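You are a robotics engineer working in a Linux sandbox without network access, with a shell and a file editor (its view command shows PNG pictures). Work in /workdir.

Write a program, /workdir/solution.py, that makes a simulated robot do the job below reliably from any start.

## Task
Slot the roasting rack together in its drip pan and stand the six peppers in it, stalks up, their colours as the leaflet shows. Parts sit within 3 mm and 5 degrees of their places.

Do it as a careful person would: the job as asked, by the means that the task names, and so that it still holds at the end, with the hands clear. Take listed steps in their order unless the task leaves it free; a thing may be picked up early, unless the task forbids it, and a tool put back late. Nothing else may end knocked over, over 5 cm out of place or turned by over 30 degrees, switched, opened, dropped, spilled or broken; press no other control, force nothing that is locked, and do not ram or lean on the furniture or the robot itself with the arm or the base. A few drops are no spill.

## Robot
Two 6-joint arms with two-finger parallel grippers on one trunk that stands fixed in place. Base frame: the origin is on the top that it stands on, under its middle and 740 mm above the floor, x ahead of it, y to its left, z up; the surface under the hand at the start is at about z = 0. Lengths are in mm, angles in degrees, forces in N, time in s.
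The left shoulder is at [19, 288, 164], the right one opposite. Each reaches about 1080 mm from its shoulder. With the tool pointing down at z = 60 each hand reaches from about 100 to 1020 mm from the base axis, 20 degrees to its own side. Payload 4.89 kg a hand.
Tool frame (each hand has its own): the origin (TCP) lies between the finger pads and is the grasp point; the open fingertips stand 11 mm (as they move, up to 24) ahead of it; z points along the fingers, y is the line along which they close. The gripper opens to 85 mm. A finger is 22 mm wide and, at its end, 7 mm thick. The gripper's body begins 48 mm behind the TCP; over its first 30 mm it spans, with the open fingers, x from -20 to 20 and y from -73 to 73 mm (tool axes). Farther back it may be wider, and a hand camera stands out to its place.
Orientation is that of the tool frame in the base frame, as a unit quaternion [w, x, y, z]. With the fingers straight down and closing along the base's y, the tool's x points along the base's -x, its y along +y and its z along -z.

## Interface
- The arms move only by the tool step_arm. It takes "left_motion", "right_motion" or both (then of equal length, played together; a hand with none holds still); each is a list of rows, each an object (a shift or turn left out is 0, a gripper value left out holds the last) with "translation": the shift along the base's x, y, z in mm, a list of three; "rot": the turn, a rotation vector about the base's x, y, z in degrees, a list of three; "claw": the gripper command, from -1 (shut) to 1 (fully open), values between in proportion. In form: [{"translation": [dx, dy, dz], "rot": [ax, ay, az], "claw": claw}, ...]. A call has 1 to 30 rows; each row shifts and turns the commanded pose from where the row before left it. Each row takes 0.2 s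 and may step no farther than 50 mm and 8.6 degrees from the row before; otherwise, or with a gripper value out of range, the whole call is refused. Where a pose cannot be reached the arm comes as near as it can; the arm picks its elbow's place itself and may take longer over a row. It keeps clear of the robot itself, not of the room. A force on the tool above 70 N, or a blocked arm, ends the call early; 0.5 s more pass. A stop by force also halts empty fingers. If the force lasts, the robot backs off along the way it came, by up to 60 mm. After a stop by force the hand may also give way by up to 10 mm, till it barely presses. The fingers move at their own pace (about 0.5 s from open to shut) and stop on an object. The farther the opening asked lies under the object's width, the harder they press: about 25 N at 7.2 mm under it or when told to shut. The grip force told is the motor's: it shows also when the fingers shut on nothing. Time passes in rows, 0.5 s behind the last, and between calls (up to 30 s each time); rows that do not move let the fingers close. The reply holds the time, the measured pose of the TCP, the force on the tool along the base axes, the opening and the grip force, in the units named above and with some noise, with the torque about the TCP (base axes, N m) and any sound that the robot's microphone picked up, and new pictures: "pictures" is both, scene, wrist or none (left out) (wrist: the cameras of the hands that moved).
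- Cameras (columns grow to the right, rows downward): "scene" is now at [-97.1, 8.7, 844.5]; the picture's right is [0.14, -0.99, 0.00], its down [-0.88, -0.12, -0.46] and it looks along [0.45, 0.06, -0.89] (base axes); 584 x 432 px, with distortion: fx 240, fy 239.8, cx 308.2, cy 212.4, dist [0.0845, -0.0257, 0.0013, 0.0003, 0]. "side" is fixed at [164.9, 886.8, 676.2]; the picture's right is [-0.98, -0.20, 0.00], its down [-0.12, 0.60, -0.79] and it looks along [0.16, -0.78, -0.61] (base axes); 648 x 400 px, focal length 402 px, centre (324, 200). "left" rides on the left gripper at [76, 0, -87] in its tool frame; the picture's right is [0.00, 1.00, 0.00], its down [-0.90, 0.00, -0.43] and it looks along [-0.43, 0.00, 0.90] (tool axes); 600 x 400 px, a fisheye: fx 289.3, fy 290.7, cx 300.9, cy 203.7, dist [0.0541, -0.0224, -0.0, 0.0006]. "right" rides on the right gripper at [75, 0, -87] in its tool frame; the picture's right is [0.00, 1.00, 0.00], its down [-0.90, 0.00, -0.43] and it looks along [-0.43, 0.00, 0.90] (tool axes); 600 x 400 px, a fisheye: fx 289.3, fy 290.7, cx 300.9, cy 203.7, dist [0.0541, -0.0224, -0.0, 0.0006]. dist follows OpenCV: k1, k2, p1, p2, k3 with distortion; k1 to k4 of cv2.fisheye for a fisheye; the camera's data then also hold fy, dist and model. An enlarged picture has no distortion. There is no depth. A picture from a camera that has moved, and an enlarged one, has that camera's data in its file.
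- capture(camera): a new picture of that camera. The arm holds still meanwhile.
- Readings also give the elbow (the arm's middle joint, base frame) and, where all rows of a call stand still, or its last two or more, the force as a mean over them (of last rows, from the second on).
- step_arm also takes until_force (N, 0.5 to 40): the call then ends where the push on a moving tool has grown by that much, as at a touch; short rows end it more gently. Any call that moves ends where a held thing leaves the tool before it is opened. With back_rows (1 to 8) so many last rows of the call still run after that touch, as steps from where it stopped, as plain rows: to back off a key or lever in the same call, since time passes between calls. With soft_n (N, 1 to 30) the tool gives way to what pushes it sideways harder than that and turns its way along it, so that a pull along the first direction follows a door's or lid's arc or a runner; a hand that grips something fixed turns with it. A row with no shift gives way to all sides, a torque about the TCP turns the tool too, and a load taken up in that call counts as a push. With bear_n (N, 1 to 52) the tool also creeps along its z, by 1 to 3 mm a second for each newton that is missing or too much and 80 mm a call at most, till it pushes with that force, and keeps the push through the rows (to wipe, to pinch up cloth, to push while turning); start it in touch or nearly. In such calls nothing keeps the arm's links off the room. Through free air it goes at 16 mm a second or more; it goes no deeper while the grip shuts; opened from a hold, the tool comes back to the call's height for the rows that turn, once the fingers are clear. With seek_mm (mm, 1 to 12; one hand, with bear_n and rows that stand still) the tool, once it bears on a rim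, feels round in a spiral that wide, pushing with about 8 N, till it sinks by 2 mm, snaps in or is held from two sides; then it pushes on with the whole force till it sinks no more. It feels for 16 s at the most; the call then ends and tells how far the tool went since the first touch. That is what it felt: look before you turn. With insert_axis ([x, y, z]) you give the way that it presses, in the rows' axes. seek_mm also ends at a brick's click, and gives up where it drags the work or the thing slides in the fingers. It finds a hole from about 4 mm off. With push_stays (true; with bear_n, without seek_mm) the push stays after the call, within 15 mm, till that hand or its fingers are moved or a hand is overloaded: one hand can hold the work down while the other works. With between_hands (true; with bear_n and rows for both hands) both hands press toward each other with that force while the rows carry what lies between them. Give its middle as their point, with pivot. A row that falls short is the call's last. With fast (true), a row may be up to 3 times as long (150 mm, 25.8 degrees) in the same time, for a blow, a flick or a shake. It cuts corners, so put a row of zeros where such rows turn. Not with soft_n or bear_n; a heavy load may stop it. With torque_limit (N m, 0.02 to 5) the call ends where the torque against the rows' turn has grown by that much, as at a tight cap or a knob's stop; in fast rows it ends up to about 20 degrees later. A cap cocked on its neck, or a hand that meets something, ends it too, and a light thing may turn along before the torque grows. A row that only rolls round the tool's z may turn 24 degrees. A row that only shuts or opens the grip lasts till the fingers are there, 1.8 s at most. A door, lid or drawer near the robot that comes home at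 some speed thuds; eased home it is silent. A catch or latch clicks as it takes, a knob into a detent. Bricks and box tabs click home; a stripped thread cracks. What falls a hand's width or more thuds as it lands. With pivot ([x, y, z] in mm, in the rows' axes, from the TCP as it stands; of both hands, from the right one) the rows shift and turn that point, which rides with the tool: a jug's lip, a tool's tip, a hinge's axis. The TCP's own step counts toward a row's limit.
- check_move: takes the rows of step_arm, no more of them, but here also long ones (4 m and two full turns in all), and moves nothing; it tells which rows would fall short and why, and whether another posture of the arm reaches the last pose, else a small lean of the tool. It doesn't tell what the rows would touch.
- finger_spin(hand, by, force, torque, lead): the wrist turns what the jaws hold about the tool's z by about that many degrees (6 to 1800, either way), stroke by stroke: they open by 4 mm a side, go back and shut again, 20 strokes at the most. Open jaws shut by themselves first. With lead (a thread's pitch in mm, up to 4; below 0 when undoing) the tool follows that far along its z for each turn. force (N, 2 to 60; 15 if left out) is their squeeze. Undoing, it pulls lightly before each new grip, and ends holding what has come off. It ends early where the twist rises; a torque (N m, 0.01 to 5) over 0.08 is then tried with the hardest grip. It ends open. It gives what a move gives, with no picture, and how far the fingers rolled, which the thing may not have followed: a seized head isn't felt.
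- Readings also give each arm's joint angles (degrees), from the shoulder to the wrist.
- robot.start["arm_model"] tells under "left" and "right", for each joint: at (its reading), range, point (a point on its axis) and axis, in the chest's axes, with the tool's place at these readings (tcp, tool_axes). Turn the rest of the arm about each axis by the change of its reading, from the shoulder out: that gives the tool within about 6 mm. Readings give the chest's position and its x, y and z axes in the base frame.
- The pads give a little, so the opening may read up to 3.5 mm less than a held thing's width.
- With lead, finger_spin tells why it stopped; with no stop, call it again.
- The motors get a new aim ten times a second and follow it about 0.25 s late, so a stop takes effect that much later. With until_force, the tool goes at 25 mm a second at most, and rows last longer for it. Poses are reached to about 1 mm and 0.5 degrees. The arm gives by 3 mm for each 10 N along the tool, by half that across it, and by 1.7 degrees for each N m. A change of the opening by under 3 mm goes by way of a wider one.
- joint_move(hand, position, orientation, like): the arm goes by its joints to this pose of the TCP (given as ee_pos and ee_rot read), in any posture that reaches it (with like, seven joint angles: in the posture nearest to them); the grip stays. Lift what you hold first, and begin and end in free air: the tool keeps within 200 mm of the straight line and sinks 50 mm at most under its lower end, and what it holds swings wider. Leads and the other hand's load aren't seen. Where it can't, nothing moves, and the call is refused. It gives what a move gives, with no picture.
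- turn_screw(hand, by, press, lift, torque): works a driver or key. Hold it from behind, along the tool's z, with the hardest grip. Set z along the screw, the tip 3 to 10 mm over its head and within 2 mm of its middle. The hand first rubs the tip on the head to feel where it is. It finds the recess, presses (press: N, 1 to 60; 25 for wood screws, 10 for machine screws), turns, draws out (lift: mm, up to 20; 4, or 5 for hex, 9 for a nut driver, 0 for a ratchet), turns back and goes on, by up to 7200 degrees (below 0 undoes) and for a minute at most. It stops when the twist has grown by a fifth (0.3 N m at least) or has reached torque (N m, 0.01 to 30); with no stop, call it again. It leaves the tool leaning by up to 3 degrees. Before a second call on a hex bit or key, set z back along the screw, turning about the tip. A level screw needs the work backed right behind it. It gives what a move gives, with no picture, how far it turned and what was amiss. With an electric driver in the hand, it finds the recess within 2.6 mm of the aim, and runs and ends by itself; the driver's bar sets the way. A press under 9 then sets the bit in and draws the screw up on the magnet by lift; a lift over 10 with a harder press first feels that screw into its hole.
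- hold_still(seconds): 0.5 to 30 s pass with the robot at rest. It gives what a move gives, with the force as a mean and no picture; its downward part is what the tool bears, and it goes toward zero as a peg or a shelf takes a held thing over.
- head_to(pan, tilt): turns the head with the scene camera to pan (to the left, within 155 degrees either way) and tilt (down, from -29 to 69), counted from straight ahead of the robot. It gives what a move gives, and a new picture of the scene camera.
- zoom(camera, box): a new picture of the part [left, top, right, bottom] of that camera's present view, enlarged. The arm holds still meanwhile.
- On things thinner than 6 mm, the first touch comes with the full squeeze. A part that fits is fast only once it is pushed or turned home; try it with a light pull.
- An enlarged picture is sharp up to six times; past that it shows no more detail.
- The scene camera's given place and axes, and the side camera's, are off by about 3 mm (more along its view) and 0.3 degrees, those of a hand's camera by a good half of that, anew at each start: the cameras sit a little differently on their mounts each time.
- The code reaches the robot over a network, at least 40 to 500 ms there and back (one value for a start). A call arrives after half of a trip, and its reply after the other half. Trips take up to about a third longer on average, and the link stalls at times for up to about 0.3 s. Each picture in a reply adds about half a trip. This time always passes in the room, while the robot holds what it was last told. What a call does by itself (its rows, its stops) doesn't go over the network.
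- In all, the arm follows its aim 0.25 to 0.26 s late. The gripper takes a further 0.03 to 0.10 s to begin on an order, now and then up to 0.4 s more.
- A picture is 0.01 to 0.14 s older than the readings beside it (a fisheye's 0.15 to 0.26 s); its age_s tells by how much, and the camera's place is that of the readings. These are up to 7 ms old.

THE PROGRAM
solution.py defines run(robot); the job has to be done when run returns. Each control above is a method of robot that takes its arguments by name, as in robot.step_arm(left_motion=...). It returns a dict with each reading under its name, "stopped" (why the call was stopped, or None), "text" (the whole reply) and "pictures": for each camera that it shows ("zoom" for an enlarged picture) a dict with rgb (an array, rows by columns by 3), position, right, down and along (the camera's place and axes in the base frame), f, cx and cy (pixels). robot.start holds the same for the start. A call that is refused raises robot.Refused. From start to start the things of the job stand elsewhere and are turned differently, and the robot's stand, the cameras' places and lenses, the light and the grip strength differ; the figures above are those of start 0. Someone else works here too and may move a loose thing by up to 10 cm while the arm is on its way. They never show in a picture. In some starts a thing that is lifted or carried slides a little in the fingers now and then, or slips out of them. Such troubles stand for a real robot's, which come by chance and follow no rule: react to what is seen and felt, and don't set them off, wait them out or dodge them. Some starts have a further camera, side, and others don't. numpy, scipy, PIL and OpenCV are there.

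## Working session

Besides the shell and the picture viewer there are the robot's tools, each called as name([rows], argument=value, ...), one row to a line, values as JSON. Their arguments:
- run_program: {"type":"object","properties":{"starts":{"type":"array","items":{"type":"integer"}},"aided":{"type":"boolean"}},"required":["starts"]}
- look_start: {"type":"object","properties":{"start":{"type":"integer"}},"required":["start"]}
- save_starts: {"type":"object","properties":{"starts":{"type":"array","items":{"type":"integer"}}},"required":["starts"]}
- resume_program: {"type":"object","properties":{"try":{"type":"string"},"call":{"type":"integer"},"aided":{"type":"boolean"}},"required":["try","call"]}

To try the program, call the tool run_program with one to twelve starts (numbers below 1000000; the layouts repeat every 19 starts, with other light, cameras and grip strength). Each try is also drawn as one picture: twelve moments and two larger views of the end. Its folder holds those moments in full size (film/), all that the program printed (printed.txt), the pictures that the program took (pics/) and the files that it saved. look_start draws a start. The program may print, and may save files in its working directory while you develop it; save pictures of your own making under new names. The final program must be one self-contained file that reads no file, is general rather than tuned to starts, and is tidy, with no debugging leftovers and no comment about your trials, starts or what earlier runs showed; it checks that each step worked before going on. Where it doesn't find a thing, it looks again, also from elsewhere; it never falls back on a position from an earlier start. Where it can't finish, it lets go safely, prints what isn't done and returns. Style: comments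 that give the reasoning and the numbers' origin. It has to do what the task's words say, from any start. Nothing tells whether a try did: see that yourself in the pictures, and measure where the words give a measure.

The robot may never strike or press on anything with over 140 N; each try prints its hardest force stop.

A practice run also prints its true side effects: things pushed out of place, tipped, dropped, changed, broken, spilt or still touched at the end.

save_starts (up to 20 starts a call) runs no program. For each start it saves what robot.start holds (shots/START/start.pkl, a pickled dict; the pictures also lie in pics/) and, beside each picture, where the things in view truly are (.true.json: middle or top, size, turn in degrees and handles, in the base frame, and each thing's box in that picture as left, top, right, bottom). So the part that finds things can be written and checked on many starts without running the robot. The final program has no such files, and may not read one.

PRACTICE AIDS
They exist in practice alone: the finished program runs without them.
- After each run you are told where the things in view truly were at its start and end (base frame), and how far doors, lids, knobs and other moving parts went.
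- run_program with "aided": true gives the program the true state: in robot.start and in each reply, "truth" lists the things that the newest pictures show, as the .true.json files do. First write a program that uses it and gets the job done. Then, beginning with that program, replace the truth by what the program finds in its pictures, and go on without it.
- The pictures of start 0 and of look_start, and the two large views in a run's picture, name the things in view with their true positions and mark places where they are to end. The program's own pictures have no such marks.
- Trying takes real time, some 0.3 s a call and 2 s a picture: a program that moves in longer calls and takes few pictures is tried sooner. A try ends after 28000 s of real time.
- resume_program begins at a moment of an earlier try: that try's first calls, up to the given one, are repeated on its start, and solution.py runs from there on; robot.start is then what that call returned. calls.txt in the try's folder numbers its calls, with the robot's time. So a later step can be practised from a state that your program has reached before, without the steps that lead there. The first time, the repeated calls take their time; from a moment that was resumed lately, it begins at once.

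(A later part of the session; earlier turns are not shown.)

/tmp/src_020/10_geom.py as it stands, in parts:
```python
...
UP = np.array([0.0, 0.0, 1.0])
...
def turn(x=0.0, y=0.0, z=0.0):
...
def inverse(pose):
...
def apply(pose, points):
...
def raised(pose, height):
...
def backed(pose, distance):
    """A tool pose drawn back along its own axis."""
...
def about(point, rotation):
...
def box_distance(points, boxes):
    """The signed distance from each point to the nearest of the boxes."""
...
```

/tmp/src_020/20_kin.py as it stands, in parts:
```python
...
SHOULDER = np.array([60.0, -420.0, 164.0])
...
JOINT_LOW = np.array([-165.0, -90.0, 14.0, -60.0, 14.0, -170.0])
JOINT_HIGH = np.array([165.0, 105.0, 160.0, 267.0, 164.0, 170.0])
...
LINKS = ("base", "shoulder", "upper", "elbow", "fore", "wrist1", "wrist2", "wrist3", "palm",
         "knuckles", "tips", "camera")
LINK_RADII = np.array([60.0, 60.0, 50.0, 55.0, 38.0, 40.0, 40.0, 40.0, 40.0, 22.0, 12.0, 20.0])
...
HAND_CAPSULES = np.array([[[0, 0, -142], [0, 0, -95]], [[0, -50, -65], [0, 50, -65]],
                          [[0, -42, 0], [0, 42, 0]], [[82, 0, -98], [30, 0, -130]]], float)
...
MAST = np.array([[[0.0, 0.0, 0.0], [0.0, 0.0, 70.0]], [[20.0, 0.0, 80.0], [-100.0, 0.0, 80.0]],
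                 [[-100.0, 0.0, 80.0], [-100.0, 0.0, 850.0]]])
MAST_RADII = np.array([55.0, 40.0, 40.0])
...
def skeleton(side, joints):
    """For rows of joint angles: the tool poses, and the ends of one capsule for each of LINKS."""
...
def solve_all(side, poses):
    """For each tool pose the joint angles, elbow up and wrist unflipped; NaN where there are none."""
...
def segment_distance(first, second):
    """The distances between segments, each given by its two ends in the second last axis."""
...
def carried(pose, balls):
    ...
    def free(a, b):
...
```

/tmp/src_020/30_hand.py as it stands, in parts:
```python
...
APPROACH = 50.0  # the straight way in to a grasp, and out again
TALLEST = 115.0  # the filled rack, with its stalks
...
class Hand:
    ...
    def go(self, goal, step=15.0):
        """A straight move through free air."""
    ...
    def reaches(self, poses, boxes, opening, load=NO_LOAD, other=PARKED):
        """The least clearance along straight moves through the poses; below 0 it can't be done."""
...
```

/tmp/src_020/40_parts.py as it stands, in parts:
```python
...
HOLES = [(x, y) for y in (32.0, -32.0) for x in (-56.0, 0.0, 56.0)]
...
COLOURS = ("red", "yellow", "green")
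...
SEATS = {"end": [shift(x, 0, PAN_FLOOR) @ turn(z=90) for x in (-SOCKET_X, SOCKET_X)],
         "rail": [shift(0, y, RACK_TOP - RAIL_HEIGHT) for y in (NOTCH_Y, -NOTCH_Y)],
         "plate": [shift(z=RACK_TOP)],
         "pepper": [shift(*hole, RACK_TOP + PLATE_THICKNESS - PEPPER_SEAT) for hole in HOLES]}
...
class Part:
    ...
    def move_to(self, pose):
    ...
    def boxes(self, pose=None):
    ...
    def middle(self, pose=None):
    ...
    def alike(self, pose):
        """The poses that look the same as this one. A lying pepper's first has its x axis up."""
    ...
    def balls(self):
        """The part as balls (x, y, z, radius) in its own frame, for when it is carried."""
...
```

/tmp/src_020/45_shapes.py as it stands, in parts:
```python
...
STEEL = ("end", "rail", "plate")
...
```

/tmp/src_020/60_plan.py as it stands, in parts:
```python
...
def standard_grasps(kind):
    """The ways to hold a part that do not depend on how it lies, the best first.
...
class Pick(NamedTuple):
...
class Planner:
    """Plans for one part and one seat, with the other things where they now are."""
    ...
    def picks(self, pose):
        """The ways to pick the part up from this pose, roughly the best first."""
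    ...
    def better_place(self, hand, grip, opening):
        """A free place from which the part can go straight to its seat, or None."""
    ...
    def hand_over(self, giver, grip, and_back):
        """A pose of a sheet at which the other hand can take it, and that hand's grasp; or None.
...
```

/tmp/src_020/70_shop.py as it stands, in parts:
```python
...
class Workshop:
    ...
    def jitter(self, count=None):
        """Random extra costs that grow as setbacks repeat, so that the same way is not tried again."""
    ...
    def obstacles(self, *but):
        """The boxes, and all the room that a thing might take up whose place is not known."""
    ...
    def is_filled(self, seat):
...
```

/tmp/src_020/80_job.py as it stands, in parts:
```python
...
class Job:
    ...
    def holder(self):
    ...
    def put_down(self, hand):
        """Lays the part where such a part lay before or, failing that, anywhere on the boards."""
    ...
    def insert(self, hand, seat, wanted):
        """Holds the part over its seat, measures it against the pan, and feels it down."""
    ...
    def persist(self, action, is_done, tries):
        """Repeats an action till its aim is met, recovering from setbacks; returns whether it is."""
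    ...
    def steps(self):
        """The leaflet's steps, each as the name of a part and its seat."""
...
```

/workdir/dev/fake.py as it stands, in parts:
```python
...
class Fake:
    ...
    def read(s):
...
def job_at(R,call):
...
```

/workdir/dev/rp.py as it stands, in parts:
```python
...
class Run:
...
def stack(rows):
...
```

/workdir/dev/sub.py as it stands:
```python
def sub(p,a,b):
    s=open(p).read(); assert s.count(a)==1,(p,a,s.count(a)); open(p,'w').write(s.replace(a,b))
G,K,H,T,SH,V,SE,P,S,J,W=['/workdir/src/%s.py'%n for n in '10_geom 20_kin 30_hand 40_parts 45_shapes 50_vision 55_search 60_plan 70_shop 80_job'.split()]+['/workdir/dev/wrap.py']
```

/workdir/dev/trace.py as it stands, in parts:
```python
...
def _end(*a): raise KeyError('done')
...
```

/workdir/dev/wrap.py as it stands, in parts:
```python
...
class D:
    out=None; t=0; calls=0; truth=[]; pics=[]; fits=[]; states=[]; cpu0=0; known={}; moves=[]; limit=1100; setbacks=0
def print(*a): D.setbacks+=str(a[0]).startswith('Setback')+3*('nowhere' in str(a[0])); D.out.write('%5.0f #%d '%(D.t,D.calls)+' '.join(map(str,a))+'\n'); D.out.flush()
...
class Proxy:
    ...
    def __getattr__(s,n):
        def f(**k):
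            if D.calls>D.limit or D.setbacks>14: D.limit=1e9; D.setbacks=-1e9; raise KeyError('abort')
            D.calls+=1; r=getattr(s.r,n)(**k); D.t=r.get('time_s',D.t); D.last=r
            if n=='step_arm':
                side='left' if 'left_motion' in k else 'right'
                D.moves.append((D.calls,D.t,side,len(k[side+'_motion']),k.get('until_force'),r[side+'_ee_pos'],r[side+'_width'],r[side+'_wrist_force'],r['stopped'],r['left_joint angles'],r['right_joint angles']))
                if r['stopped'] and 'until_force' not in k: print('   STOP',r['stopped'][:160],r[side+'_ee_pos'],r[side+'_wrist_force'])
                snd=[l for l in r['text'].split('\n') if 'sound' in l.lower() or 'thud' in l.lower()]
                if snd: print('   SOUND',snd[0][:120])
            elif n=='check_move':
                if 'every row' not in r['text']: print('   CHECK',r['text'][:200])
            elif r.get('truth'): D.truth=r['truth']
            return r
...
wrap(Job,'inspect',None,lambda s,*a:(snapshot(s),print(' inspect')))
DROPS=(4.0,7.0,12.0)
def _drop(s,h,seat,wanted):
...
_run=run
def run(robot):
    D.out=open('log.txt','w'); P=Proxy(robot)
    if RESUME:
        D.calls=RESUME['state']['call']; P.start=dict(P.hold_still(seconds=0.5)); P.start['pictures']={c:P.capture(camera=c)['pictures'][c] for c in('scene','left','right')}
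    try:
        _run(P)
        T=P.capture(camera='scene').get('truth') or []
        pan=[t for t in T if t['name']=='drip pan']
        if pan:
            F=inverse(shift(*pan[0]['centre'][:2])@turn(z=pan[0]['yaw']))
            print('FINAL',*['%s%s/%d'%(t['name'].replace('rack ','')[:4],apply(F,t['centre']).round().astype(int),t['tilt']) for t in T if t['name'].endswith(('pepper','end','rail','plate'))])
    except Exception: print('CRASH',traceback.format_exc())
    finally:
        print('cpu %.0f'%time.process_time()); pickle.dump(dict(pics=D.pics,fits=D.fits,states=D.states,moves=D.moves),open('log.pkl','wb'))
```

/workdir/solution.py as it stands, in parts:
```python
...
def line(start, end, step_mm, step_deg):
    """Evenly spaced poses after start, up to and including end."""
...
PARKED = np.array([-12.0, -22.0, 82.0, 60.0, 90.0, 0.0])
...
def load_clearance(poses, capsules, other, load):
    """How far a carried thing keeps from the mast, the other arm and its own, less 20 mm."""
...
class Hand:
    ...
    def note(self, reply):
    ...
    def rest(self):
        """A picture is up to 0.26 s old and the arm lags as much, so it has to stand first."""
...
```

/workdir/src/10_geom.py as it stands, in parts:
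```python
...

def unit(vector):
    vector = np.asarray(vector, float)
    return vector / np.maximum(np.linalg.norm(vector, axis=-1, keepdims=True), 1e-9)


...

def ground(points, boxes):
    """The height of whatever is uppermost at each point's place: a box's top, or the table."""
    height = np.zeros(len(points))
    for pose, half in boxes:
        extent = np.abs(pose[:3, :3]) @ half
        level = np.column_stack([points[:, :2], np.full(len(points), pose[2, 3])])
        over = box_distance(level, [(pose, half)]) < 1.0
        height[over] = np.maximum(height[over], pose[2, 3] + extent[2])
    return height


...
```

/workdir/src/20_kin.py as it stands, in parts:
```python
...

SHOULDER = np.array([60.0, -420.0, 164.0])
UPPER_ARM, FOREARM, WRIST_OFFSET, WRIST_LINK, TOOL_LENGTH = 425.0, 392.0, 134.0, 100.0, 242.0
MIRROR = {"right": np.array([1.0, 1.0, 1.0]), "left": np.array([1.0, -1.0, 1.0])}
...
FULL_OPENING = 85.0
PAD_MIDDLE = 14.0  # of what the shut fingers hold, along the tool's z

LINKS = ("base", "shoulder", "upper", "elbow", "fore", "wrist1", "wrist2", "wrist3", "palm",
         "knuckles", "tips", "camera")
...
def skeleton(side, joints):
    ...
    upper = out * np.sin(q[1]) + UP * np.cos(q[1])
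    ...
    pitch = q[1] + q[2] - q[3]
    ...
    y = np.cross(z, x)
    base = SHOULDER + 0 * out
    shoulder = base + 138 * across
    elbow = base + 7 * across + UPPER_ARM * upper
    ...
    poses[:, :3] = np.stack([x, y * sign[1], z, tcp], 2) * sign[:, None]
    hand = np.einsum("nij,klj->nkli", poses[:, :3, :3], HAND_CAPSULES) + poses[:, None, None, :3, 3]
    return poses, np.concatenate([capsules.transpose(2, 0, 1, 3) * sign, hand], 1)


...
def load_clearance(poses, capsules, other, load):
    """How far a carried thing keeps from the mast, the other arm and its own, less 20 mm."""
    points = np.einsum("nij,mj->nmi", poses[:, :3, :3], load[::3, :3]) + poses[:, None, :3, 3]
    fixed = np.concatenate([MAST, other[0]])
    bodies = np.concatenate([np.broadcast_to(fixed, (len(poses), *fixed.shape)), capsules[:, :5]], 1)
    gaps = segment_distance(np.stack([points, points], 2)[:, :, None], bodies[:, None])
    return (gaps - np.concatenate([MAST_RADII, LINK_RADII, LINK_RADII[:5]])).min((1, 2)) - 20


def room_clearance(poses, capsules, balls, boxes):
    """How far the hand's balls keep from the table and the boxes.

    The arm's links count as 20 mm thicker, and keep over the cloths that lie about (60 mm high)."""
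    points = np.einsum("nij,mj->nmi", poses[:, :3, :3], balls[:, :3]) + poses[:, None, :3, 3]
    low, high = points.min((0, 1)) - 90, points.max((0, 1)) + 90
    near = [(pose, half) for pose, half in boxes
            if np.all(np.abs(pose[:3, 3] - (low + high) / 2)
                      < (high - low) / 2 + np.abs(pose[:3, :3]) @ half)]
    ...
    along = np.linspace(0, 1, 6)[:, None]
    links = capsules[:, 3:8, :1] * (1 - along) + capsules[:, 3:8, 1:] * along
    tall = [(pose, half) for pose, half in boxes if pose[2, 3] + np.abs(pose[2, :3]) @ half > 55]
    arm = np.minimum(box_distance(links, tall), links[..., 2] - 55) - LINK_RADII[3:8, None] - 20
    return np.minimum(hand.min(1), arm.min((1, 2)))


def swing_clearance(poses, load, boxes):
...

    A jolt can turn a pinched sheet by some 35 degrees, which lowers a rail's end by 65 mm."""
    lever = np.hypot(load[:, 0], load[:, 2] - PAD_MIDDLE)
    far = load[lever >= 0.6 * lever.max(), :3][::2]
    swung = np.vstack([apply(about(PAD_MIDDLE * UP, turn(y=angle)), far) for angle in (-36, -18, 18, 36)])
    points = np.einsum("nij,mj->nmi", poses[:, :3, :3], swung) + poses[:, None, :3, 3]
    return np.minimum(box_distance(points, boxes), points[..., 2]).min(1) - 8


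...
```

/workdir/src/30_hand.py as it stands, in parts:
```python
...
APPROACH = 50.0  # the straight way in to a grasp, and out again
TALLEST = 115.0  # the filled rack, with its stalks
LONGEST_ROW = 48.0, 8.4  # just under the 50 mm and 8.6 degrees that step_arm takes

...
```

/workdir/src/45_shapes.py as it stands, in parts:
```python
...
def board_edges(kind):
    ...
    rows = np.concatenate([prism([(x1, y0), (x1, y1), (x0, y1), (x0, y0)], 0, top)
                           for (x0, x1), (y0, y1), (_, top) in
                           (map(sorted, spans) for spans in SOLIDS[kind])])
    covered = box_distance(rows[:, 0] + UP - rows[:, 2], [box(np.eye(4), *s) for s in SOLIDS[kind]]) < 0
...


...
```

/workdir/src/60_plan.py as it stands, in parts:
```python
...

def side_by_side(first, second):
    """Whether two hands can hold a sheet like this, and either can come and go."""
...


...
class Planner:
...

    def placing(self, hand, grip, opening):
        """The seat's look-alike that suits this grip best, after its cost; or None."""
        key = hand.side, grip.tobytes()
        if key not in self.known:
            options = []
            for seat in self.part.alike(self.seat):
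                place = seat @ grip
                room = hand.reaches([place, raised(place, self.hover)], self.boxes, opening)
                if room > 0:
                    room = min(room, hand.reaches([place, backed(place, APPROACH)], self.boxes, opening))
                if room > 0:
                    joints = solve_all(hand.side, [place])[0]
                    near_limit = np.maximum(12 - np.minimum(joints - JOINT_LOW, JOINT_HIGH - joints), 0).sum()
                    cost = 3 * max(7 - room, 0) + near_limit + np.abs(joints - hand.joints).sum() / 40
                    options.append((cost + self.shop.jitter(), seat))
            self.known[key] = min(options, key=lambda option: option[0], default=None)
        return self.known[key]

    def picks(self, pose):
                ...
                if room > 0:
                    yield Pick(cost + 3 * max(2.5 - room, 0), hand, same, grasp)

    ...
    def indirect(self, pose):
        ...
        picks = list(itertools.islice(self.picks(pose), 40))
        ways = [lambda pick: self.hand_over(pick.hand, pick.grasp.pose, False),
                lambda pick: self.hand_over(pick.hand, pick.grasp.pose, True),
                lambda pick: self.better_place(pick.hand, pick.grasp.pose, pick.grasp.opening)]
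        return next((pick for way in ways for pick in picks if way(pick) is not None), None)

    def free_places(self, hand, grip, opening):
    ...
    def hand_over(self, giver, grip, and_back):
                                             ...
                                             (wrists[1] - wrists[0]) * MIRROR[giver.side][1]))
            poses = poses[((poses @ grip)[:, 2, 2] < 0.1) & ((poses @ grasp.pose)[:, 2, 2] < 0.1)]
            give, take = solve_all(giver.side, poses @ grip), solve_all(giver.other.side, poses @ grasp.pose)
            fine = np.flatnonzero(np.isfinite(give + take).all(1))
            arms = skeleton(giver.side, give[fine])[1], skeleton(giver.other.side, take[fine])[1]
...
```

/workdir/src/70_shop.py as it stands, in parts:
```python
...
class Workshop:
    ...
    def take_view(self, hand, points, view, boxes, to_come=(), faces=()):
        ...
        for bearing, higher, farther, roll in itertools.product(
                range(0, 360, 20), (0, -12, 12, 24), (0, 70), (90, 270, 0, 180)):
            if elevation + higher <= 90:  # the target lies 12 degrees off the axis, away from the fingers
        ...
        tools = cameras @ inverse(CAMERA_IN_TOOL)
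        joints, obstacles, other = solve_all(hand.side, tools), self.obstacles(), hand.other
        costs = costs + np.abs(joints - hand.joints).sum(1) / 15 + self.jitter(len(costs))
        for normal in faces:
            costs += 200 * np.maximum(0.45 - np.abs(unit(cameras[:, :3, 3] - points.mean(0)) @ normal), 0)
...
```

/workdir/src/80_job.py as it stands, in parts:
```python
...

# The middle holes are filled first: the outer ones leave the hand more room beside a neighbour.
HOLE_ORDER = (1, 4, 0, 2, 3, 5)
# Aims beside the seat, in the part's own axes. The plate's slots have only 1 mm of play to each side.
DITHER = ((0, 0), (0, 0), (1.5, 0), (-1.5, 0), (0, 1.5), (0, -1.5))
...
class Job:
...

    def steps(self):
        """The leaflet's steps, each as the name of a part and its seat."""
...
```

```bash
cd /workdir; python3 - <<'E'
exec(open('dev/sub.py').read())
sub(W,"DROPS=(4.0,7.0,12.0)","DROPS=()")
sub(W,"""                snd=[l for l""","""                if not r['stopped'] and D.hands and len(k[side+'_motion'])>3 and r['time_s']-t0<0.2*len(k[side+'_motion']): print('   EARLY',r['text'][:300].replace('\\n',' | '))
                snd=[l for l""")
sub(W,"D.calls+=1; r=getattr","t0=D.t; D.calls+=1; r=getattr")
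sub(W,"limit=1100;","limit=1100; hands=True;")
sub(G,'''def unit(vector):''','''def apply_all(poses, points):
    """The points in each of the poses."""
    return np.einsum("nij,mj->nmi", poses[:, :3, :3], points) + poses[:, None, :3, 3]


def unit(vector):''')
sub(G,'''def ground(points, boxes):
    """The height of whatever is uppermost at each point's place: a box's top, or the table."""
    height = np.zeros(len(points))
    for pose, half in boxes:
        extent = np.abs(pose[:3, :3]) @ half
        level = np.column_stack([points[:, :2], np.full(len(points), pose[2, 3])])
        over = box_distance(level, [(pose, half)]) < 1.0
        height[over] = np.maximum(height[over], pose[2, 3] + extent[2])
    return height
''','''def top(solid):
    pose, half = solid
    return pose[2, 3] + np.abs(pose[2, :3]) @ half


def ground(points, boxes):
    """The height of whatever is uppermost at each point's place: a box's top, or the table."""
    height = np.zeros(len(points))
    for solid in boxes:
        level = np.column_stack([points[:, :2], np.full(len(points), solid[0][2, 3])])
        over = box_distance(level, [solid]) < 1.0
        height[over] = np.maximum(height[over], top(solid))
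    return height
''')
sub(K,'''    hand = np.einsum("nij,klj->nkli", poses[:, :3, :3], HAND_CAPSULES) + poses[:, None, None, :3, 3]
''','''    hand = apply_all(poses, HAND_CAPSULES.reshape(-1, 3)).reshape(-1, *HAND_CAPSULES.shape)
''')
sub(K,'''    points = np.einsum("nij,mj->nmi", poses[:, :3, :3], load[::3, :3]) + poses[:, None, :3, 3]
    fixed = np.concatenate([MAST, other[0]])
    bodies = np.concatenate([np.broadcast_to(fixed, (len(poses), *fixed.shape)), capsules[:, :5]], 1)
    gaps = segment_distance(np.stack([points, points], 2)[:, :, None], bodies[:, None])
    return (gaps - np.concatenate([MAST_RADII, LINK_RADII, LINK_RADII[:5]])).min((1, 2)) - 20
''','''    fixed = np.concatenate([MAST, other[0]])
    bodies = np.concatenate([np.broadcast_to(fixed, (len(poses), *fixed.shape)), capsules[:, :5]], 1)
    axes = (bodies[:, :, 1] - bodies[:, :, 0])[:, None]
    offsets = apply_all(poses, load[:, :3])[:, :, None] - bodies[:, None, :, 0]
    share = np.clip((offsets * axes).sum(3) / (axes * axes).sum(3), 0, 1)
    gaps = np.linalg.norm(offsets - share[..., None] * axes, axis=3)
    return (gaps - np.concatenate([MAST_RADII, LINK_RADII, LINK_RADII[:5]])).min((1, 2)) - 20


def sweep_clearance(points):
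    """How far the points keep out of the rings that the turning shoulders sweep, less 20 mm."""
    off_axis = np.hypot(points[..., 0] - SHOULDER[0], np.abs(points[..., 1]) + SHOULDER[1])
    return off_axis - (SHOULDER_OFFSET + 20 + LINK_RADII[1]) - 20
''')
sub(K,"SHOULDER = np.array([60.0, -420.0, 164.0])\n","SHOULDER, SHOULDER_OFFSET = np.array([60.0, -420.0, 164.0]), 138.0\n")
sub(K,"shoulder = base + 138 * across","shoulder = base + SHOULDER_OFFSET * across")
sub(K,'''    The arm's links count as 20 mm thicker, and keep over the cloths that lie about (60 mm high)."""
    points = np.einsum("nij,mj->nmi", poses[:, :3, :3], balls[:, :3]) + poses[:, None, :3, 3]
''','''    From the elbow on the links count as 20 mm thicker, and keep over the cloths that lie about
    (60 mm high). The shoulder and the upper arm pass over the rack, but not over a held part."""
    points = apply_all(poses, balls[:, :3])
''')
sub(K,'''    links = capsules[:, 3:8, :1] * (1 - along) + capsules[:, 3:8, 1:] * along
    tall = [(pose, half) for pose, half in boxes if pose[2, 3] + np.abs(pose[2, :3]) @ half > 55]
    arm = np.minimum(box_distance(links, tall), links[..., 2] - 55) - LINK_RADII[3:8, None] - 20
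    return np.minimum(hand.min(1), arm.min((1, 2)))
''','''    upper, lower = np.split(capsules[:, 1:8, :1] * (1 - along) + capsules[:, 1:8, 1:] * along, [2], 1)
    tall = [solid for solid in boxes if top(solid) > 55]
    lower = np.minimum(box_distance(lower, tall), lower[..., 2] - 55) - LINK_RADII[3:8, None] - 20
    upper = box_distance(upper, [solid for solid in tall if top(solid) > TALLEST + 3]) - LINK_RADII[1:3, None]
    return np.min([hand.min(1), lower.min((1, 2)), upper.min((1, 2))], 0)
''')
sub(K,"PAD_MIDDLE = 14.0  # of what the shut fingers hold, along the tool's z\n","PAD_MIDDLE = 14.0  # of what the shut fingers hold, along the tool's z\nTALLEST = 115.0  # of the things on the table: the filled rack, with its stalks\n")
sub(H,"TALLEST = 115.0  # the filled rack, with its stalks\n","")
sub(K,"far = load[lever >= 0.6 * lever.max(), :3][::2]","far = load[lever >= 0.6 * lever.max(), :3]")
sub(K,"""    points = np.einsum("nij,mj->nmi", poses[:, :3, :3], swung) + poses[:, None, :3, 3]
""","""    points = apply_all(poses, swung)
""")
sub(K,"A jolt can turn a pinched sheet by some 35 degrees","A pinched sheet may turn by some 35 degrees")
sub(SH,"""0, top)
                           for (x0, x1), (y0, y1), (_, top) in""","""0, height)
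                           for (x0, x1), (y0, y1), (_, height) in""")
# planner
sub(P,'''    def placing(self, hand, grip, opening):
        """The seat's look-alike that suits this grip best, after its cost; or None."""
        key = hand.side, grip.tobytes()
        if key not in self.known:
            options = []
            for seat in self.part.alike(self.seat):
                place = seat @ grip
                room = hand.reaches([place, raised(place, self.hover)], self.boxes, opening)
                if room > 0:
                    room = min(room, hand.reaches([place, backed(place, APPROACH)], self.boxes, opening))
                if room > 0:
                    joints = solve_all(hand.side, [place])[0]
                    near_limit = np.maximum(12 - np.minimum(joints - JOINT_LOW, JOINT_HIGH - joints), 0).sum()
                    cost = 3 * max(7 - room, 0) + near_limit + np.abs(joints - hand.joints).sum() / 40
                    options.append((cost + self.shop.jitter(), seat))
            self.known[key] = min(options, key=lambda option: option[0], default=None)
        return self.known[key]
''','''    def placings(self, hand, grip, opening):
        """The seat's look-alikes to which this grip can bring the part, each after its cost."""
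        load = carried(inverse(grip), self.part.balls)
        for seat in self.part.alike(self.seat):
            place = seat @ grip
            down = [raised(place, self.hover), place]
            room = hand.reaches(down, self.boxes, opening)
            if room > 0:
                room = min(room, hand.reaches([place, backed(place, APPROACH)], self.boxes, opening))
            if room > 0 and (spare := hand.reaches(down, [], opening, load)) > -12:
                joints = solve_all(hand.side, [place])[0]
                cost = 3 * max(7 - room, 0) + max(-spare, 0) + strain(joints) + np.abs(joints - hand.joints).sum() / 40
                yield cost + self.shop.jitter(), seat

    def placing(self, hand, grip, opening):
        """The best of those, or None."""
        key = hand.side, grip.tobytes()
        if key not in self.known:
            self.known[key] = min(self.placings(hand, grip, opening), key=lambda option: option[0], default=None)
        return self.known[key]
''')
sub(P,"yield Pick(cost + 3 * max(2.5 - room, 0), hand, same, grasp)","""cramped = 3 * max(2.5 - room, 0) + strain(solve_all(hand.side, [tool])[0])
                    yield Pick(cost + cramped, hand, same, grasp)""")
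sub(P,'''def side_by_side(first, second):''','''def strain(joints):
    """A cost for joints within 12 degrees of their limits, where a small correction may not be possible."""
    return np.maximum(12 - np.minimum(joints - JOINT_LOW, JOINT_HIGH - joints), 0).sum()


def side_by_side(first, second):''')
sub(P,'''        ways = [lambda pick: self.hand_over(pick.hand, pick.grasp.pose, False),
                lambda pick: self.hand_over(pick.hand, pick.grasp.pose, True),
                lambda pick: self.better_place(pick.hand, pick.grasp.pose, pick.grasp.opening)]
        return next((pick for way in ways for pick in picks if way(pick) is not None), None)
''','''        for and_back, pick in itertools.product((False, True), picks):
            if self.hand_over(pick.hand, pick.grasp.pose, and_back):
                return pick
        return next((pick for pick in picks[:8]
                     if self.better_place(pick.hand, pick.grasp.pose, pick.grasp.opening) is not None), None)
''')
sub(P,'''            poses = poses[((poses @ grip)[:, 2, 2] < 0.1) & ((poses @ grasp.pose)[:, 2, 2] < 0.1)]
''','''            poses = poses[((poses @ grip)[:, 2, 2] < 0.1) & ((poses @ grasp.pose)[:, 2, 2] < 0.1)]
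            poses = poses[sweep_clearance(apply_all(poses, self.part.balls[:, :3])).min(1) > 0]
''')
open(P,'a').write('''

def filling_order(shop):
    """The empty holes, in an order that leaves the hands room beside the peppers that stand already.

    It is worked out backward: last comes the hole that is reached in most ways between all others."""
    pepper, seats = Part("pepper", COLOURS[0]), SEATS["pepper"]
    holes, order = [hole for hole, seat in enumerate(seats) if not shop.is_filled(seat)], []

    def ways(hole):
        planner = Planner(shop, pepper, seats[hole])
        for other in set(holes) - {hole}:
            planner.boxes += pepper.boxes(shop.pan.pose @ seats[other])
        return sum(len(list(planner.placings(hand, grasp.pose, grasp.opening)))
                   for hand in shop.hands for grasp in standard_grasps("pepper")[::4])

    while len(holes) > 1:
        order.insert(0, max(holes, key=ways))
        holes.remove(order[0])
    return holes + order
''')
# views
sub(S,"(0, -12, 12, 24), (0, 70), (90, 270, 0, 180)","(0, -12, 12, 24), (0, 70, 160), (90, 270, 0, 180)")
sub(S,'''        joints, obstacles, other = solve_all(hand.side, tools), self.obstacles(), hand.other
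''','''        joints, obstacles, other = solve_all(hand.side, tools), self.obstacles(), hand.other
        obstacles += [solid for pose in to_come[:1] for solid in other.part.boxes(pose @ inverse(other.grip))]
''')
sub(J,'''# The middle holes are filled first: the outer ones leave the hand more room beside a neighbour.
HOLE_ORDER = (1, 4, 0, 2, 3, 5)
''','')
s=open(J).read(); a=s.index("    def steps(self):"); b=s.index("def run(robot):")
s=s[:a]+'''    def steps(self, holes=range(len(HOLES))):
        """The leaflet's steps, each as the name of a part and its seat. It leaves the peppers' order free."""
        colours = self.shop.colours or ["unknown"] * len(HOLES)
        return ([(kind, seat) for kind in STEEL for seat in SEATS[kind]]
                + [(f"{colours[hole]} pepper", SEATS["pepper"][hole]) for hole in holes])

    def fill(self, name, seat):
        """Does one step, if it is not done and such a part is to be had; returns whether it is done."""
        shop = self.shop
        if not shop.is_filled(seat) and any(part.name == name and part.seat is None for part in shop.pieces):
            self.persist(functools.partial(self.advance, name, seat), functools.partial(shop.is_filled, seat), 20)
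            self.persist(lambda: self.put_down(self.holder()), lambda: not self.holder(), 3)
        return shop.is_filled(seat)

    def build(self):
        """Goes through the steps; steel that is missing ends it, as all that follows rests on it."""
        if all(self.fill(*step) for step in self.steps(holes=())) and self.shop.pan.pose is not None:
            for step in self.steps(filling_order(self.shop)):
                self.fill(*step)


'''+s[b:]
open(J,'w').write(s)
E
grep -n "top\b" src/*.py | grep -v "#\|\"\"\"" | cut -c1-140
cat > dev/sim.py <<'E'
# the whole job on a perfect robot that always sees the truth; reports plans and the least real gaps
exec(open('/workdir/dev/fake.py').read())
import multiprocessing as mp,traceback,time
def one(a):
    r,flip,upto=a; R=Run(r); job,F=job_at(R,R.L['states'][0]['call']); s=job.shop; out=[]; t0=time.process_time()
    if any(p.pose is None for p in s.pieces): return r,['unknown pieces']
    if flip: s.pan.pose=s.pan.pose@turn(z=180)
    s.photograph=lambda *a:None; s.follow_pan=lambda p:p; s.sits=lambda *a:True
    def measure(h,pics):
        if h.part.kind=='rail' and getattr(h,'fresh',0) and abs(apply(h.grip,[0,0,14])[0])>25 and not(h.other.part):
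            ax=np.cross(UP,h.part.middle()-apply(h.pose,[0,0,14]))@h.pose[:3,1]
            h.part.pose=h.pose@about([0,0,14],turn(y=14*np.sign(ax)))@inverse(h.grip); h.grip=inverse(h.part.pose)@h.pose
        h.fresh=0
    s.measure=measure
    class FF:
        def __init__(f,pose): f.pose=pose; f.good=True
    globals()['fit_loosely']=lambda part,guess,*a:FF(part.pose)
    gap=[99,'']; step=F.step_arm
    def step_arm(**k):
        side='left' if 'left_motion' in k else 'right'; n=len(F.trace); c=k[side+'_motion'][0].get('claw')
        if c is not None: w=(c+1)*42.5; F.w[side]=4 if w<1 else 31.5 if abs(w-26)<.1 else w
        res=step(**k)
        for _,P in F.trace[n:]:
            caps={sd:skeleton(sd,solve_all(sd,[P[sd]]))[1][0] for sd in P}
            for h in s.hands:
                if h.part and not h.other.part:
                    pts=carried(P[h.side],h.load)[:,:3]
                    for sd in P:
                        m=5 if sd==h.side else 8
                        d=segment_distance(np.stack([pts,pts],1)[:,None],caps[sd][None,:m]).min(0)-LINK_RADII[:m]
                        if d.min()<gap[0]: gap[:]=d.min(),'%s in %s/%s %s'%(h.part.kind,h.side[0],sd[0],LINKS[d.argmin()])
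        return res
    F.step_arm=step_arm
    def lower(h,seat,place): h.go(place); return True
    job.lower=lower
    for m in('take','insert','hand_over','lay_down','put_down'):
        def w(*a,f=getattr(job,m),m=m):
            if m=='take': a[0].fresh=not a[0].other.part
            out.append(m[0].upper()+a[0].side[0]+('%.0f'%a[3].cost if m=='take' else '@%s'%a[0].part.middle(a[2]).round().astype(int) if m=='hand_over' else '')); return f(*a)
        setattr(job,m,w)
    globals()['print']=lambda *a:out.append('<'+a[0][9:50]+'>')
    s.locate=lambda p:(p.move_to(p.last_seen),True)[1]
    try:
        for st in job.steps(holes=()):
            out.append('|'+st[0][:1])
            if not job.fill(*st): out.append('FAILED'); break
        if upto:
            t=time.process_time(); o=filling_order(s); out.append('order%s[%.0fs]'%(o,time.process_time()-t))
            for st in job.steps(o)[5:]:
                out.append('|')
                if not job.fill(*st): out.append('FAILED')
    except Exception: out.append(traceback.format_exc())
    return r[4:]+'f'*flip,out+['gap %.0f %s'%tuple(gap),'cpu %.0f'%(time.process_time()-t0)]
if __name__=='__main__':
    J=[(os.path.basename(d),int(f),int(sys.argv[2])) for p in sys.argv[3:] for d in sorted(glob.glob('/workdir/runs/'+p)) for f in sys.argv[1]]
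    for r,out in mp.Pool(2,maxtasksperchild=1).imap(one,J): sys.stdout.write(r+' '+' '.join(out)+'\n'); sys.stdout.flush()
E
time timeout 570 python3 dev/sim.py 01 1 020_start126
```

```text
src/10_geom.py:125:def top(solid):
src/10_geom.py:136:        height[over] = np.maximum(height[over], top(solid))
src/20_kin.py:198:    tall = [solid for solid in boxes if top(solid) > 55]
src/20_kin.py:200:    upper = box_distance(upper, [solid for solid in tall if top(solid) > TALLEST + 3]) - LINK_RADII[1:3, None]
src/30_hand.py:101:        The stop comes 0.3 s late and the arm gives 0.3 mm a newton, so that each mm of a row's
start126 |e Tl0 Il |e Tl0 Il |r Tl43 Il |r Tl61 Hl@[300 300 140] <the rail has slid too far for this hand-o> Hl@[380 300 140] Tr25 Hr@[380 300 140] Tl29 Il |p Tl0 Il order[1, 0, 3, 2, 4, 5][23s] | Tl4 Il | Tl4 Il | Tl10 Il | Tr10 Lr Tl0 Il | Tl10 Il | Tl0 Il gap 9 rail in l/l shoulder cpu 182
start126f |e Tl0 Il |e Tl0 Il |r Tl43 Il |r Tl61 Hl@[300 300 140] <the rail has slid too far for this hand-o> Hl@[380 300 140] Tr25 Hr@[380 300 140] Tl29 Il |p Tl0 Il order[4, 5, 2, 3, 1, 0][21s] | Tl4 Il | Tl4 Il | Tl10 Il | Tr10 Lr Tl0 Il | Tl10 Il | Tl0 Il gap 9 rail in l/l shoulder cpu 166
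real	3m5.416s
user	5m48.656s
sys	0m1.208s
```

```bash
cd /workdir; python3 dev/sim.py 01 0 '020_start10*' '020_start11*' '020_start12[045]' 019_start102 019_start103 019_start108 019_start110 019_start111 019_start112 019_start115 > /tmp/sim.txt 2>&1; echo done
```

```text
Still running in the background as job /tmp/bash_jobs.1000/fdc99a261f2a (pid 6934).
```

```bash
sed -E 's/\|e T[lr]0 I[lr] //g; s/<the rail has slid too far for this hand-o>/<slid>/g' /tmp/sim.txt | cut -c1-230
```

```text
start104 |r Tr8 Ir |r Tr16 Ir |p Tl0 Il gap 21 rail in r/l shoulder cpu 38
start104f |r Tr8 Ir |r Tr16 Ir |p Tl0 Il gap 21 rail in r/l shoulder cpu 34
start109 |r Tr8 Ir |r Tl56 Hl@[380 400 140] <slid> Hl@[380 400 140] Tr0 Ir |p Tl0 Il gap 9 rail in l/l shoulder cpu 52
start109f |r Tr8 Ir |r Tl56 Hl@[300 300 140] <slid> Hl@[300 300 140] Tr0 Ir |p Tl0 Il gap 9 rail in l/l shoulder cpu 69
start113 |r Tl55 Il <the rail has slid too far to be seated fr> Hl@[220 100 140] Tr25 Hr@[300 100 140] Tl29 Il |r Tl65 Hl@[300 300 140] Tr0 Ir |p Tl0 Il gap 9 rail in l/l shoulder cpu 90
start113f |r Tr8 Ir |r Tl65 Hl@[300 300 200] Tr25 Hr@[380 300 200] Tl29 Il |p Tl0 Il gap 9 rail in l/l shoulder cpu 84
start114 |r Tr8 Ir |r Tl33 Il |p Tl0 Il gap 99  cpu 26
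start114f |r Tr8 Ir |r Tr35 Ir |p Tl0 Il gap 88 rail in r/l shoulder cpu 29
start116 |r Tr8 Ir |r Tl56 Hl@[380 400 140] Tr15 Ir |p Tl0 Il gap 9 rail in l/l shoulder cpu 80
start116f |r Tr8 Ir |r Tl56 Hl@[380 400 140] Tr15 Ir |p Tl0 Il gap 9 rail in l/l shoulder cpu 47
start117 |r Tl8 Il |r Tr16 Ir |p Tl0 Il gap 83 rail in l/l shoulder cpu 59
start117f |r Tr16 Ir |r Tl8 Il |p Tl0 Il gap 83 rail in l/l shoulder cpu 30
start118 |r Tr8 Ir |r Tl61 Hl@[380 400 140] Tr8 Ir |p Tl0 Il gap 9 rail in l/l shoulder cpu 53
start118f |r Tr8 Ir |r Tl61 Hl@[380 400 140] Tr8 Ir |p Tl0 Il gap 9 rail in l/l shoulder cpu 47
start119 |r Tr16 Ir |r Tl60 Hl@[380 400 140] Tr13 Ir |p Tl0 Il gap 9 rail in l/l shoulder cpu 58
start119f |r Tr16 Ir |r Tl60 Hl@[380 400 140] Tr13 Ir |p Tl0 Il gap 9 rail in l/l shoulder cpu 64
start120 |r Tr8 Ir |r Tl55 Il <the rail has slid too far to be seated fr> Hl@[220 100 140] Tr9 Ir |p Tr0 Ir gap 29 plate in r/l shoulder cpu 56
start120f |r Tr8 Ir |r Tl55 Il <the rail has slid too far to be seated fr> Hl@[220 200 140] Tr13 Ir <the left hand finds no view of the rail.> Ir <the left hand finds no view of the rail.> Ir <the left hand finds no view of the ra
start124 |r Tr16 Ir |r Tl65 Hl@[300 300 140] Tr0 Ir |p Tl0 Il gap 9 rail in l/l shoulder cpu 58
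start124f |r Tr16 Ir |r Tl65 Hl@[300 300 140] Tr0 Ir |p Tl0 Il gap 9 rail in l/l shoulder cpu 56
start125 |r Tr17 Ir |r Tl65 Hl@[300 300 140] Tr15 Ir |p Tr0 Ir gap 41 rail in l/l shoulder cpu 51
start125f |r Tr17 Ir |r Tl65 Hl@[300 300 140] Tr15 Ir |p Tr0 Ir gap 41 rail in l/l shoulder cpu 52
start102 |r Tr8 Ir |r Tr26 Ir |p Tl0 Il gap 54 rail in r/l shoulder cpu 25
start102f |r Tr8 Ir |r Tr26 Ir |p Tl0 Il gap 60 rail in r/l shoulder cpu 32
start103 |r Tr16 Ir |r Tl60 Hl@[380 400 140] Tr13 Ir |p Tl0 Il gap 8 rail in l/l shoulder cpu 47
start103f |r Tr16 Ir |r Tl60 Hl@[380 400 140] Tr13 Ir |p Tl0 Il gap 8 rail in l/l shoulder cpu 46
start108 |r Tr8 Ir |r Tl61 Hl@[300 300 140] Tr8 Ir |p Tl0 Il gap 8 rail in l/l shoulder cpu 47
start108f |r Tr8 Ir |r Tl61 Hl@[300 300 140] Tr8 Ir |p Tl0 Il gap 8 rail in l/l shoulder cpu 37
start110 |r Tr8 Ir |r Tl61 Hl@[380 400 140] Tr8 Ir |p Tl0 Il gap 8 rail in l/l shoulder cpu 46
start110f |r Tr16 Ir |r Tl61 Hl@[380 400 140] Tr8 Ir |p Tl0 Il gap 8 rail in l/l shoulder cpu 45
start111 |r Tr16 Ir |r Tl60 Hl@[380 400 140] Tr8 Ir |p Tl0 Il gap 9 rail in l/l shoulder cpu 40
start111f |r Tr26 Ir |r Tl60 Hl@[380 400 140] Tr13 Ir |p Tl0 Il gap 9 rail in l/l shoulder cpu 59
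start112 |r Tr8 Ir |r Tr26 Ir |p Tr0 Ir gap 67 rail in r/l shoulder cpu 26
start112f |r Tr8 Ir |r Tr26 Ir |p Tl0 Il gap 79 rail in r/l shoulder cpu 40
start115 |r Tr8 Ir |r Tr8 Ir |p Tl0 Il gap 77 rail in r/l shoulder cpu 20
start115f |r Tr8 Ir |r Tr8 Ir |p Tl0 Il gap 77 rail in r/l shoulder cpu 27
```

```bash
cd /workdir; dev/build.sh 020_start118 216; cat dev/trace.py >> solution.py; cat >> solution.py <<'E'
_go=Hand.go
def go(h,goal,step=15.0):
    if h.part and step==10.0:
        for p in line(h.aim,goal,14,99): _go(h,p,10.0)
        R=h.robot.r; R.head_to(pan=60,tilt=65); R.zoom(camera='scene',box=[210,130,410,330])
        h.note(R.hold_still(seconds=5)); h.rest()
    else: _go(h,goal,step)
Hand.go=go
_play=Hand.play
def play(h,poses,opening=None,**k):
    if h.part and len(poses)>30:
        for i in range(0,30,3): _play(h,poses[i:i+3],opening,**k); print('       J',h.joints,load_clearance(*skeleton(h.side,h.joints),skeleton('right',PARKED)[1],h.load)+20)
        _end()
    return _play(h,poses,opening,**k)
Hand.play=play
E
```

```text
resume at call 216
```

resume_program(try="runs/020_start118", call=216, aided=true)

```text
start 118: the program ran to its end; ended at 597 s after 85 calls; force stops 0; side effects: rack rail0 is still touched; picture: runs/022_start118/film.png
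truly, at the start (base frame, mm): drip pan middle [313.0, 168.0, 13.0], turned 99.0 degrees; rack end middle [288.0, -13.0, 51.0], turned 1.0 degrees; rack rail middle [190.0, 455.0, 26.0], turned -90.0 degrees; rack end middle [289.0, -60.0, 51.0], turned 1.0 degrees; rack rail middle [238.0, 455.0, 26.0], turned -90.0 degrees; holed plate middle [340.0, 455.0, 24.0], turned -90.0 degrees; red pepper middle [349.0, -175.0, 24.0], turned -3.0 degrees; yellow pepper middle [232.0, -124.0, 24.0], turned 5.0 degrees; green pepper middle [234.0, -230.0, 24.0], turned 4.0 degrees; green pepper middle [348.0, -122.0, 24.0], turned -174.0 degrees; yellow pepper middle [350.0, -228.0, 24.0], turned 179.0 degrees; red pepper middle [233.0, -177.0, 24.0], turned 175.0 degrees; roasting rack leaflet middle [560.0, 152.0, 133.0], turned -90.0 degrees; pepper board middle [290.0, -128.0, 12.0], turned -89.0 degrees; blue dish cloth middle [281.0, -372.0, 19.0]; rack board middle [290.0, 455.0, 11.0], turned -90.0 degrees
truly, at the end (base frame, mm): drip pan middle [313.0, 168.0, 13.0], turned 99.0 degrees; rack end middle [328.0, 74.0, 46.0], turned 9.0 degrees; rack rail middle [260.0, 159.0, 112.0], turned -81.0 degrees; rack end middle [298.0, 262.0, 46.0], turned 9.0 degrees; rack rail middle [366.0, 177.0, 49.0], turned -81.0 degrees; holed plate middle [340.0, 455.0, 24.0], turned -90.0 degrees; red pepper middle [349.0, -176.0, 24.0], turned 19.0 degrees; yellow pepper middle [232.0, -125.0, 24.0], turned 25.0 degrees; green pepper middle [234.0, -231.0, 24.0], turned 18.0 degrees; green pepper middle [348.0, -123.0, 24.0], turned 161.0 degrees; yellow pepper middle [350.0, -229.0, 24.0], turned 155.0 degrees; red pepper middle [233.0, -178.0, 24.0], turned 151.0 degrees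; roasting rack leaflet middle [560.0, 152.0, 133.0], turned -90.0 degrees; pepper board middle [290.0, -129.0, 12.0], turned -89.0 degrees; rack board middle [290.0, 455.0, 11.0], turned -90.0 degrees
```

```bash
cd /workdir; cut -c1-190 runs/022_start118/log.txt | grep -v "^ *File\|^    [a-z_~ ^]*[~^]" | sed 's/TRACE//; s/   */ /g' | head -50; ls runs/022_start118/pics | grep zoom | head
```

```text
 470 #222 take rail left cost 61 at [189.8 455.0 25.9] tip [-61.8 -0.0 15.0] dir [ 7.7 0.0 -6.4] cpu 7
 479 #227 fit0 take rail s0.68 n192 moved[-0.4 -0.9 -0.0] err[-0.6 -0.9 -0.1] yaw-0.2 lean2.2/0
 488 #231 creep False [ 0.3 -0.2 -0.3] [-0.1 0.1 0.1]
 490 #232 gripped w=3.9
 492 #233 left 3 play go [190.4 532.5 53.0] 3.9 [0.2, -0.7, -0.3] err[-0.2 -1.1 -0.5] yaw-0.1 lean2.3/2
 494 #234 left 3 play go [190.2 532.2 66.4] 3.9 [-0.8, -0.7, -0.8] err[-0.4 -0.4 -0.1] yaw-0.1 lean2.3/2
 496 #235 left 3 play go [190.4 532.1 79.8] 3.9 [-0.3, 1.4, -4.3] err[-0.3 -0.3 2.2] yaw-0.1 lean2.6/4
 498 #236 left 3 play go [190.0 531.9 93.4] 3.9 [0.7, 2.0, -4.2] !!err[ 0.3 -2.5 11.8] yaw-0.1 lean2.6/12
 508 #237 left 2 play rest [189.9 531.9 93.6] 3.9 [0.6, 1.5, -3.6] !!err[ 0.3 -2.6 12.3] yaw-0.0 lean2.5/12
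 508 #237 hand_over left rail
 517 #239 left 25 play travel [379.1 479.7 143.3] 3.9 [-0.3, 0.9, -1.6] !!err[ 0.2 -1.0 12.8] yaw0.4 lean7.7/4
 525 #241 right 25 play travel [273.4 237.8 291.4] 85.0 [-0.2, -0.5, -0.3] !!err[ 0.2 -0.1 12.8] yaw0.4 lean7.7/4
 527 #242 right 2 play rest [273.4 237.8 291.4] 85.0 [0.0, 0.4, 0.9] !!err[ 0.2 -0.1 12.8] yaw0.4 lean7.7/4
 528 #243 left 2 play rest [379.1 479.6 143.3] 3.9 [0.4, 0.2, -0.6] !!err[ 0.2 -0.1 12.8] yaw0.4 lean7.7/4
 528 #245 fit3(2) measure rail s0.65 n246 moved[ -0.0 0.2 -12.9] 11.8deg err[ 0.1 0.1 -0.1] yaw0.3 lean4.1/4
 528 #245 take rail right cost 8 at [378.1 400.1 127.9] tip [ 0.6 0.0 10.1] dir [-2.6 -0.0 -9.7] cpu 12
 538 #247 right 26 play travel [378.4 376.0 189.6] 24.6 [-0.8, 0.5, -0.1] err[ 0.1 0.1 -0.1] yaw0.3 lean4.1/4
 540 #248 right 2 play rest [378.3 376.0 189.5] 24.6 [0.8, -0.3, 1.2] err[ 0.1 0.1 -0.1] yaw0.3 lean4.1/4
 540 #250 fit4(2) measure rail s0.66 n153 moved[ 0.1 -0.6 -1.1] 0.2deg err[ 0.2 -0.5 -1.2] yaw0.3 lean4.0/4
 543 #251 right 2 play go [378.5 376.2 188.2] 24.6 [0.8, -0.5, 0.4] err[ 0.2 -0.5 -1.2] yaw0.3 lean4.0/4
 547 #252 right 9 play feel [379.1 383.7 165.2] 24.6 [0.0, -0.5, -0.3] err[ 0.2 -0.5 -1.2] yaw0.3 lean4.0/4
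 549 #253 right 6 play feel [377.4 390.1 148.6] 24.6 [0.3, 0.1, -0.2] err[ 0.1 -1.5 -1.2] yaw0.3 lean4.0/4
 551 #254 right 3 play feel [378.3 391.7 142.7] 24.6 [-0.2, 0.2, -0.5] err[ 0.1 -1.5 -1.2] yaw0.3 lean4.0/4
 551 #254 creep False [ 0.1 -0.5 1.0] [-0.1 0.2 0.0]
 554 #255 right 4 play set_opening [378.3 391.6 142.7] 3.9 [-0.2, 1.4, -0.1] err[ 0.2 -1.4 -1.2] yaw0.3 lean4.0/4
 554 #255 gripped w=3.9
 556 #256 left 4 play set_opening [379.1 479.7 143.3] 8.0 [-0.3, 0.6, 0.5] err[ 0.3 -2.1 -0.4] yaw0.3 lean3.9/4
 558 #257 left 4 play set_opening [379.1 479.7 143.2] 23.8 [0.3, -0.1, -0.4] err[ 0.3 -2.1 -0.4] yaw0.3 lean3.9/4
 561 #258 left 6 play go [379.5 521.4 170.4] 23.8 [0.9, -0.1, 0.2] err[ 0.3 -2.0 -0.3] yaw0.3 lean3.9/4
 561 #258 insert right rail
 568 #260 left 20 play travel [361.5 346.8 512.8] 84.9 [0.5, 0.1, 0.3] err[ 0.4 -2.0 0.3] yaw0.3 lean3.9/4
 575 #262 right 18 play travel [261.5 152.2 156.5] 3.9 [0.4, 0.1, -0.9] err[ 0.5 -1.5 0.1] yaw0.1 lean0.2/0
 584 #264 left 30 play travel [348.8 191.3 255.3] 84.9 [-0.5, 0.0, -0.4] err[ 0.4 -1.5 0.1] yaw0.1 lean0.2/0
 586 #265 left 2 play rest [348.8 191.3 255.2] 84.9 [-0.4, -0.8, 0.3] err[ 0.5 -1.5 0.1] yaw0.1 lean0.2/0
 588 #266 right 2 play rest [261.5 152.2 156.5] 3.9 [-0.1, -0.2, 0.3] err[ 0.5 -1.5 0.1] yaw0.1 lean0.2/0
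 588 #268 fit9(2) measure rail s0.75 n239 moved[ 0.1 1.2 -0.1] 0.4deg err[ 0.6 -0.3 0.0] yaw0.1 lean0.4/0
 594 #269 right 6 play go [261.2 151.6 126.8] 3.9 [-0.2, 0.5, -0.8] err[ 0.4 -0.0 0.3] yaw0.1 lean0.3/0
 595 #270 right 2 play rest [261.2 151.6 126.9] 3.9 [-0.2, 0.2, -0.3] err[ 0.4 -0.0 0.4] yaw0.1 lean0.3/0
 595 #272 fit13(2) measure rail s0.78 n233 moved[-0.0 -0.0 -0.1] 0.4deg err[ 0.3 -0.1 0.3] yaw0.0 lean0.2/0
 595 #272 CRASH Traceback (most recent call last):
 _run(P)
 job.build()
 if all(self.fill(*step) for step in self.steps(holes=())) and self.shop.pan.pose is not None:
 if all(self.fill(*step) for step in self.steps(holes=())) and self.shop.pan.pose is not None:
 self.persist(functools.partial(self.advance, name, seat), functools.partial(shop.is_filled, seat), 20)
 action()
 r=f(*a,**k)
 self.deliver(hand, seat)
 return self.insert(hand, seat, placing[1])
 r=f(*a,**k)
254_zoom.json
254_zoom.png
265_zoom.json
265_zoom.png
281_zoom.json
281_zoom.png
296_zoom.json
296_zoom.png
303_zoom.json
303_zoom.png
```

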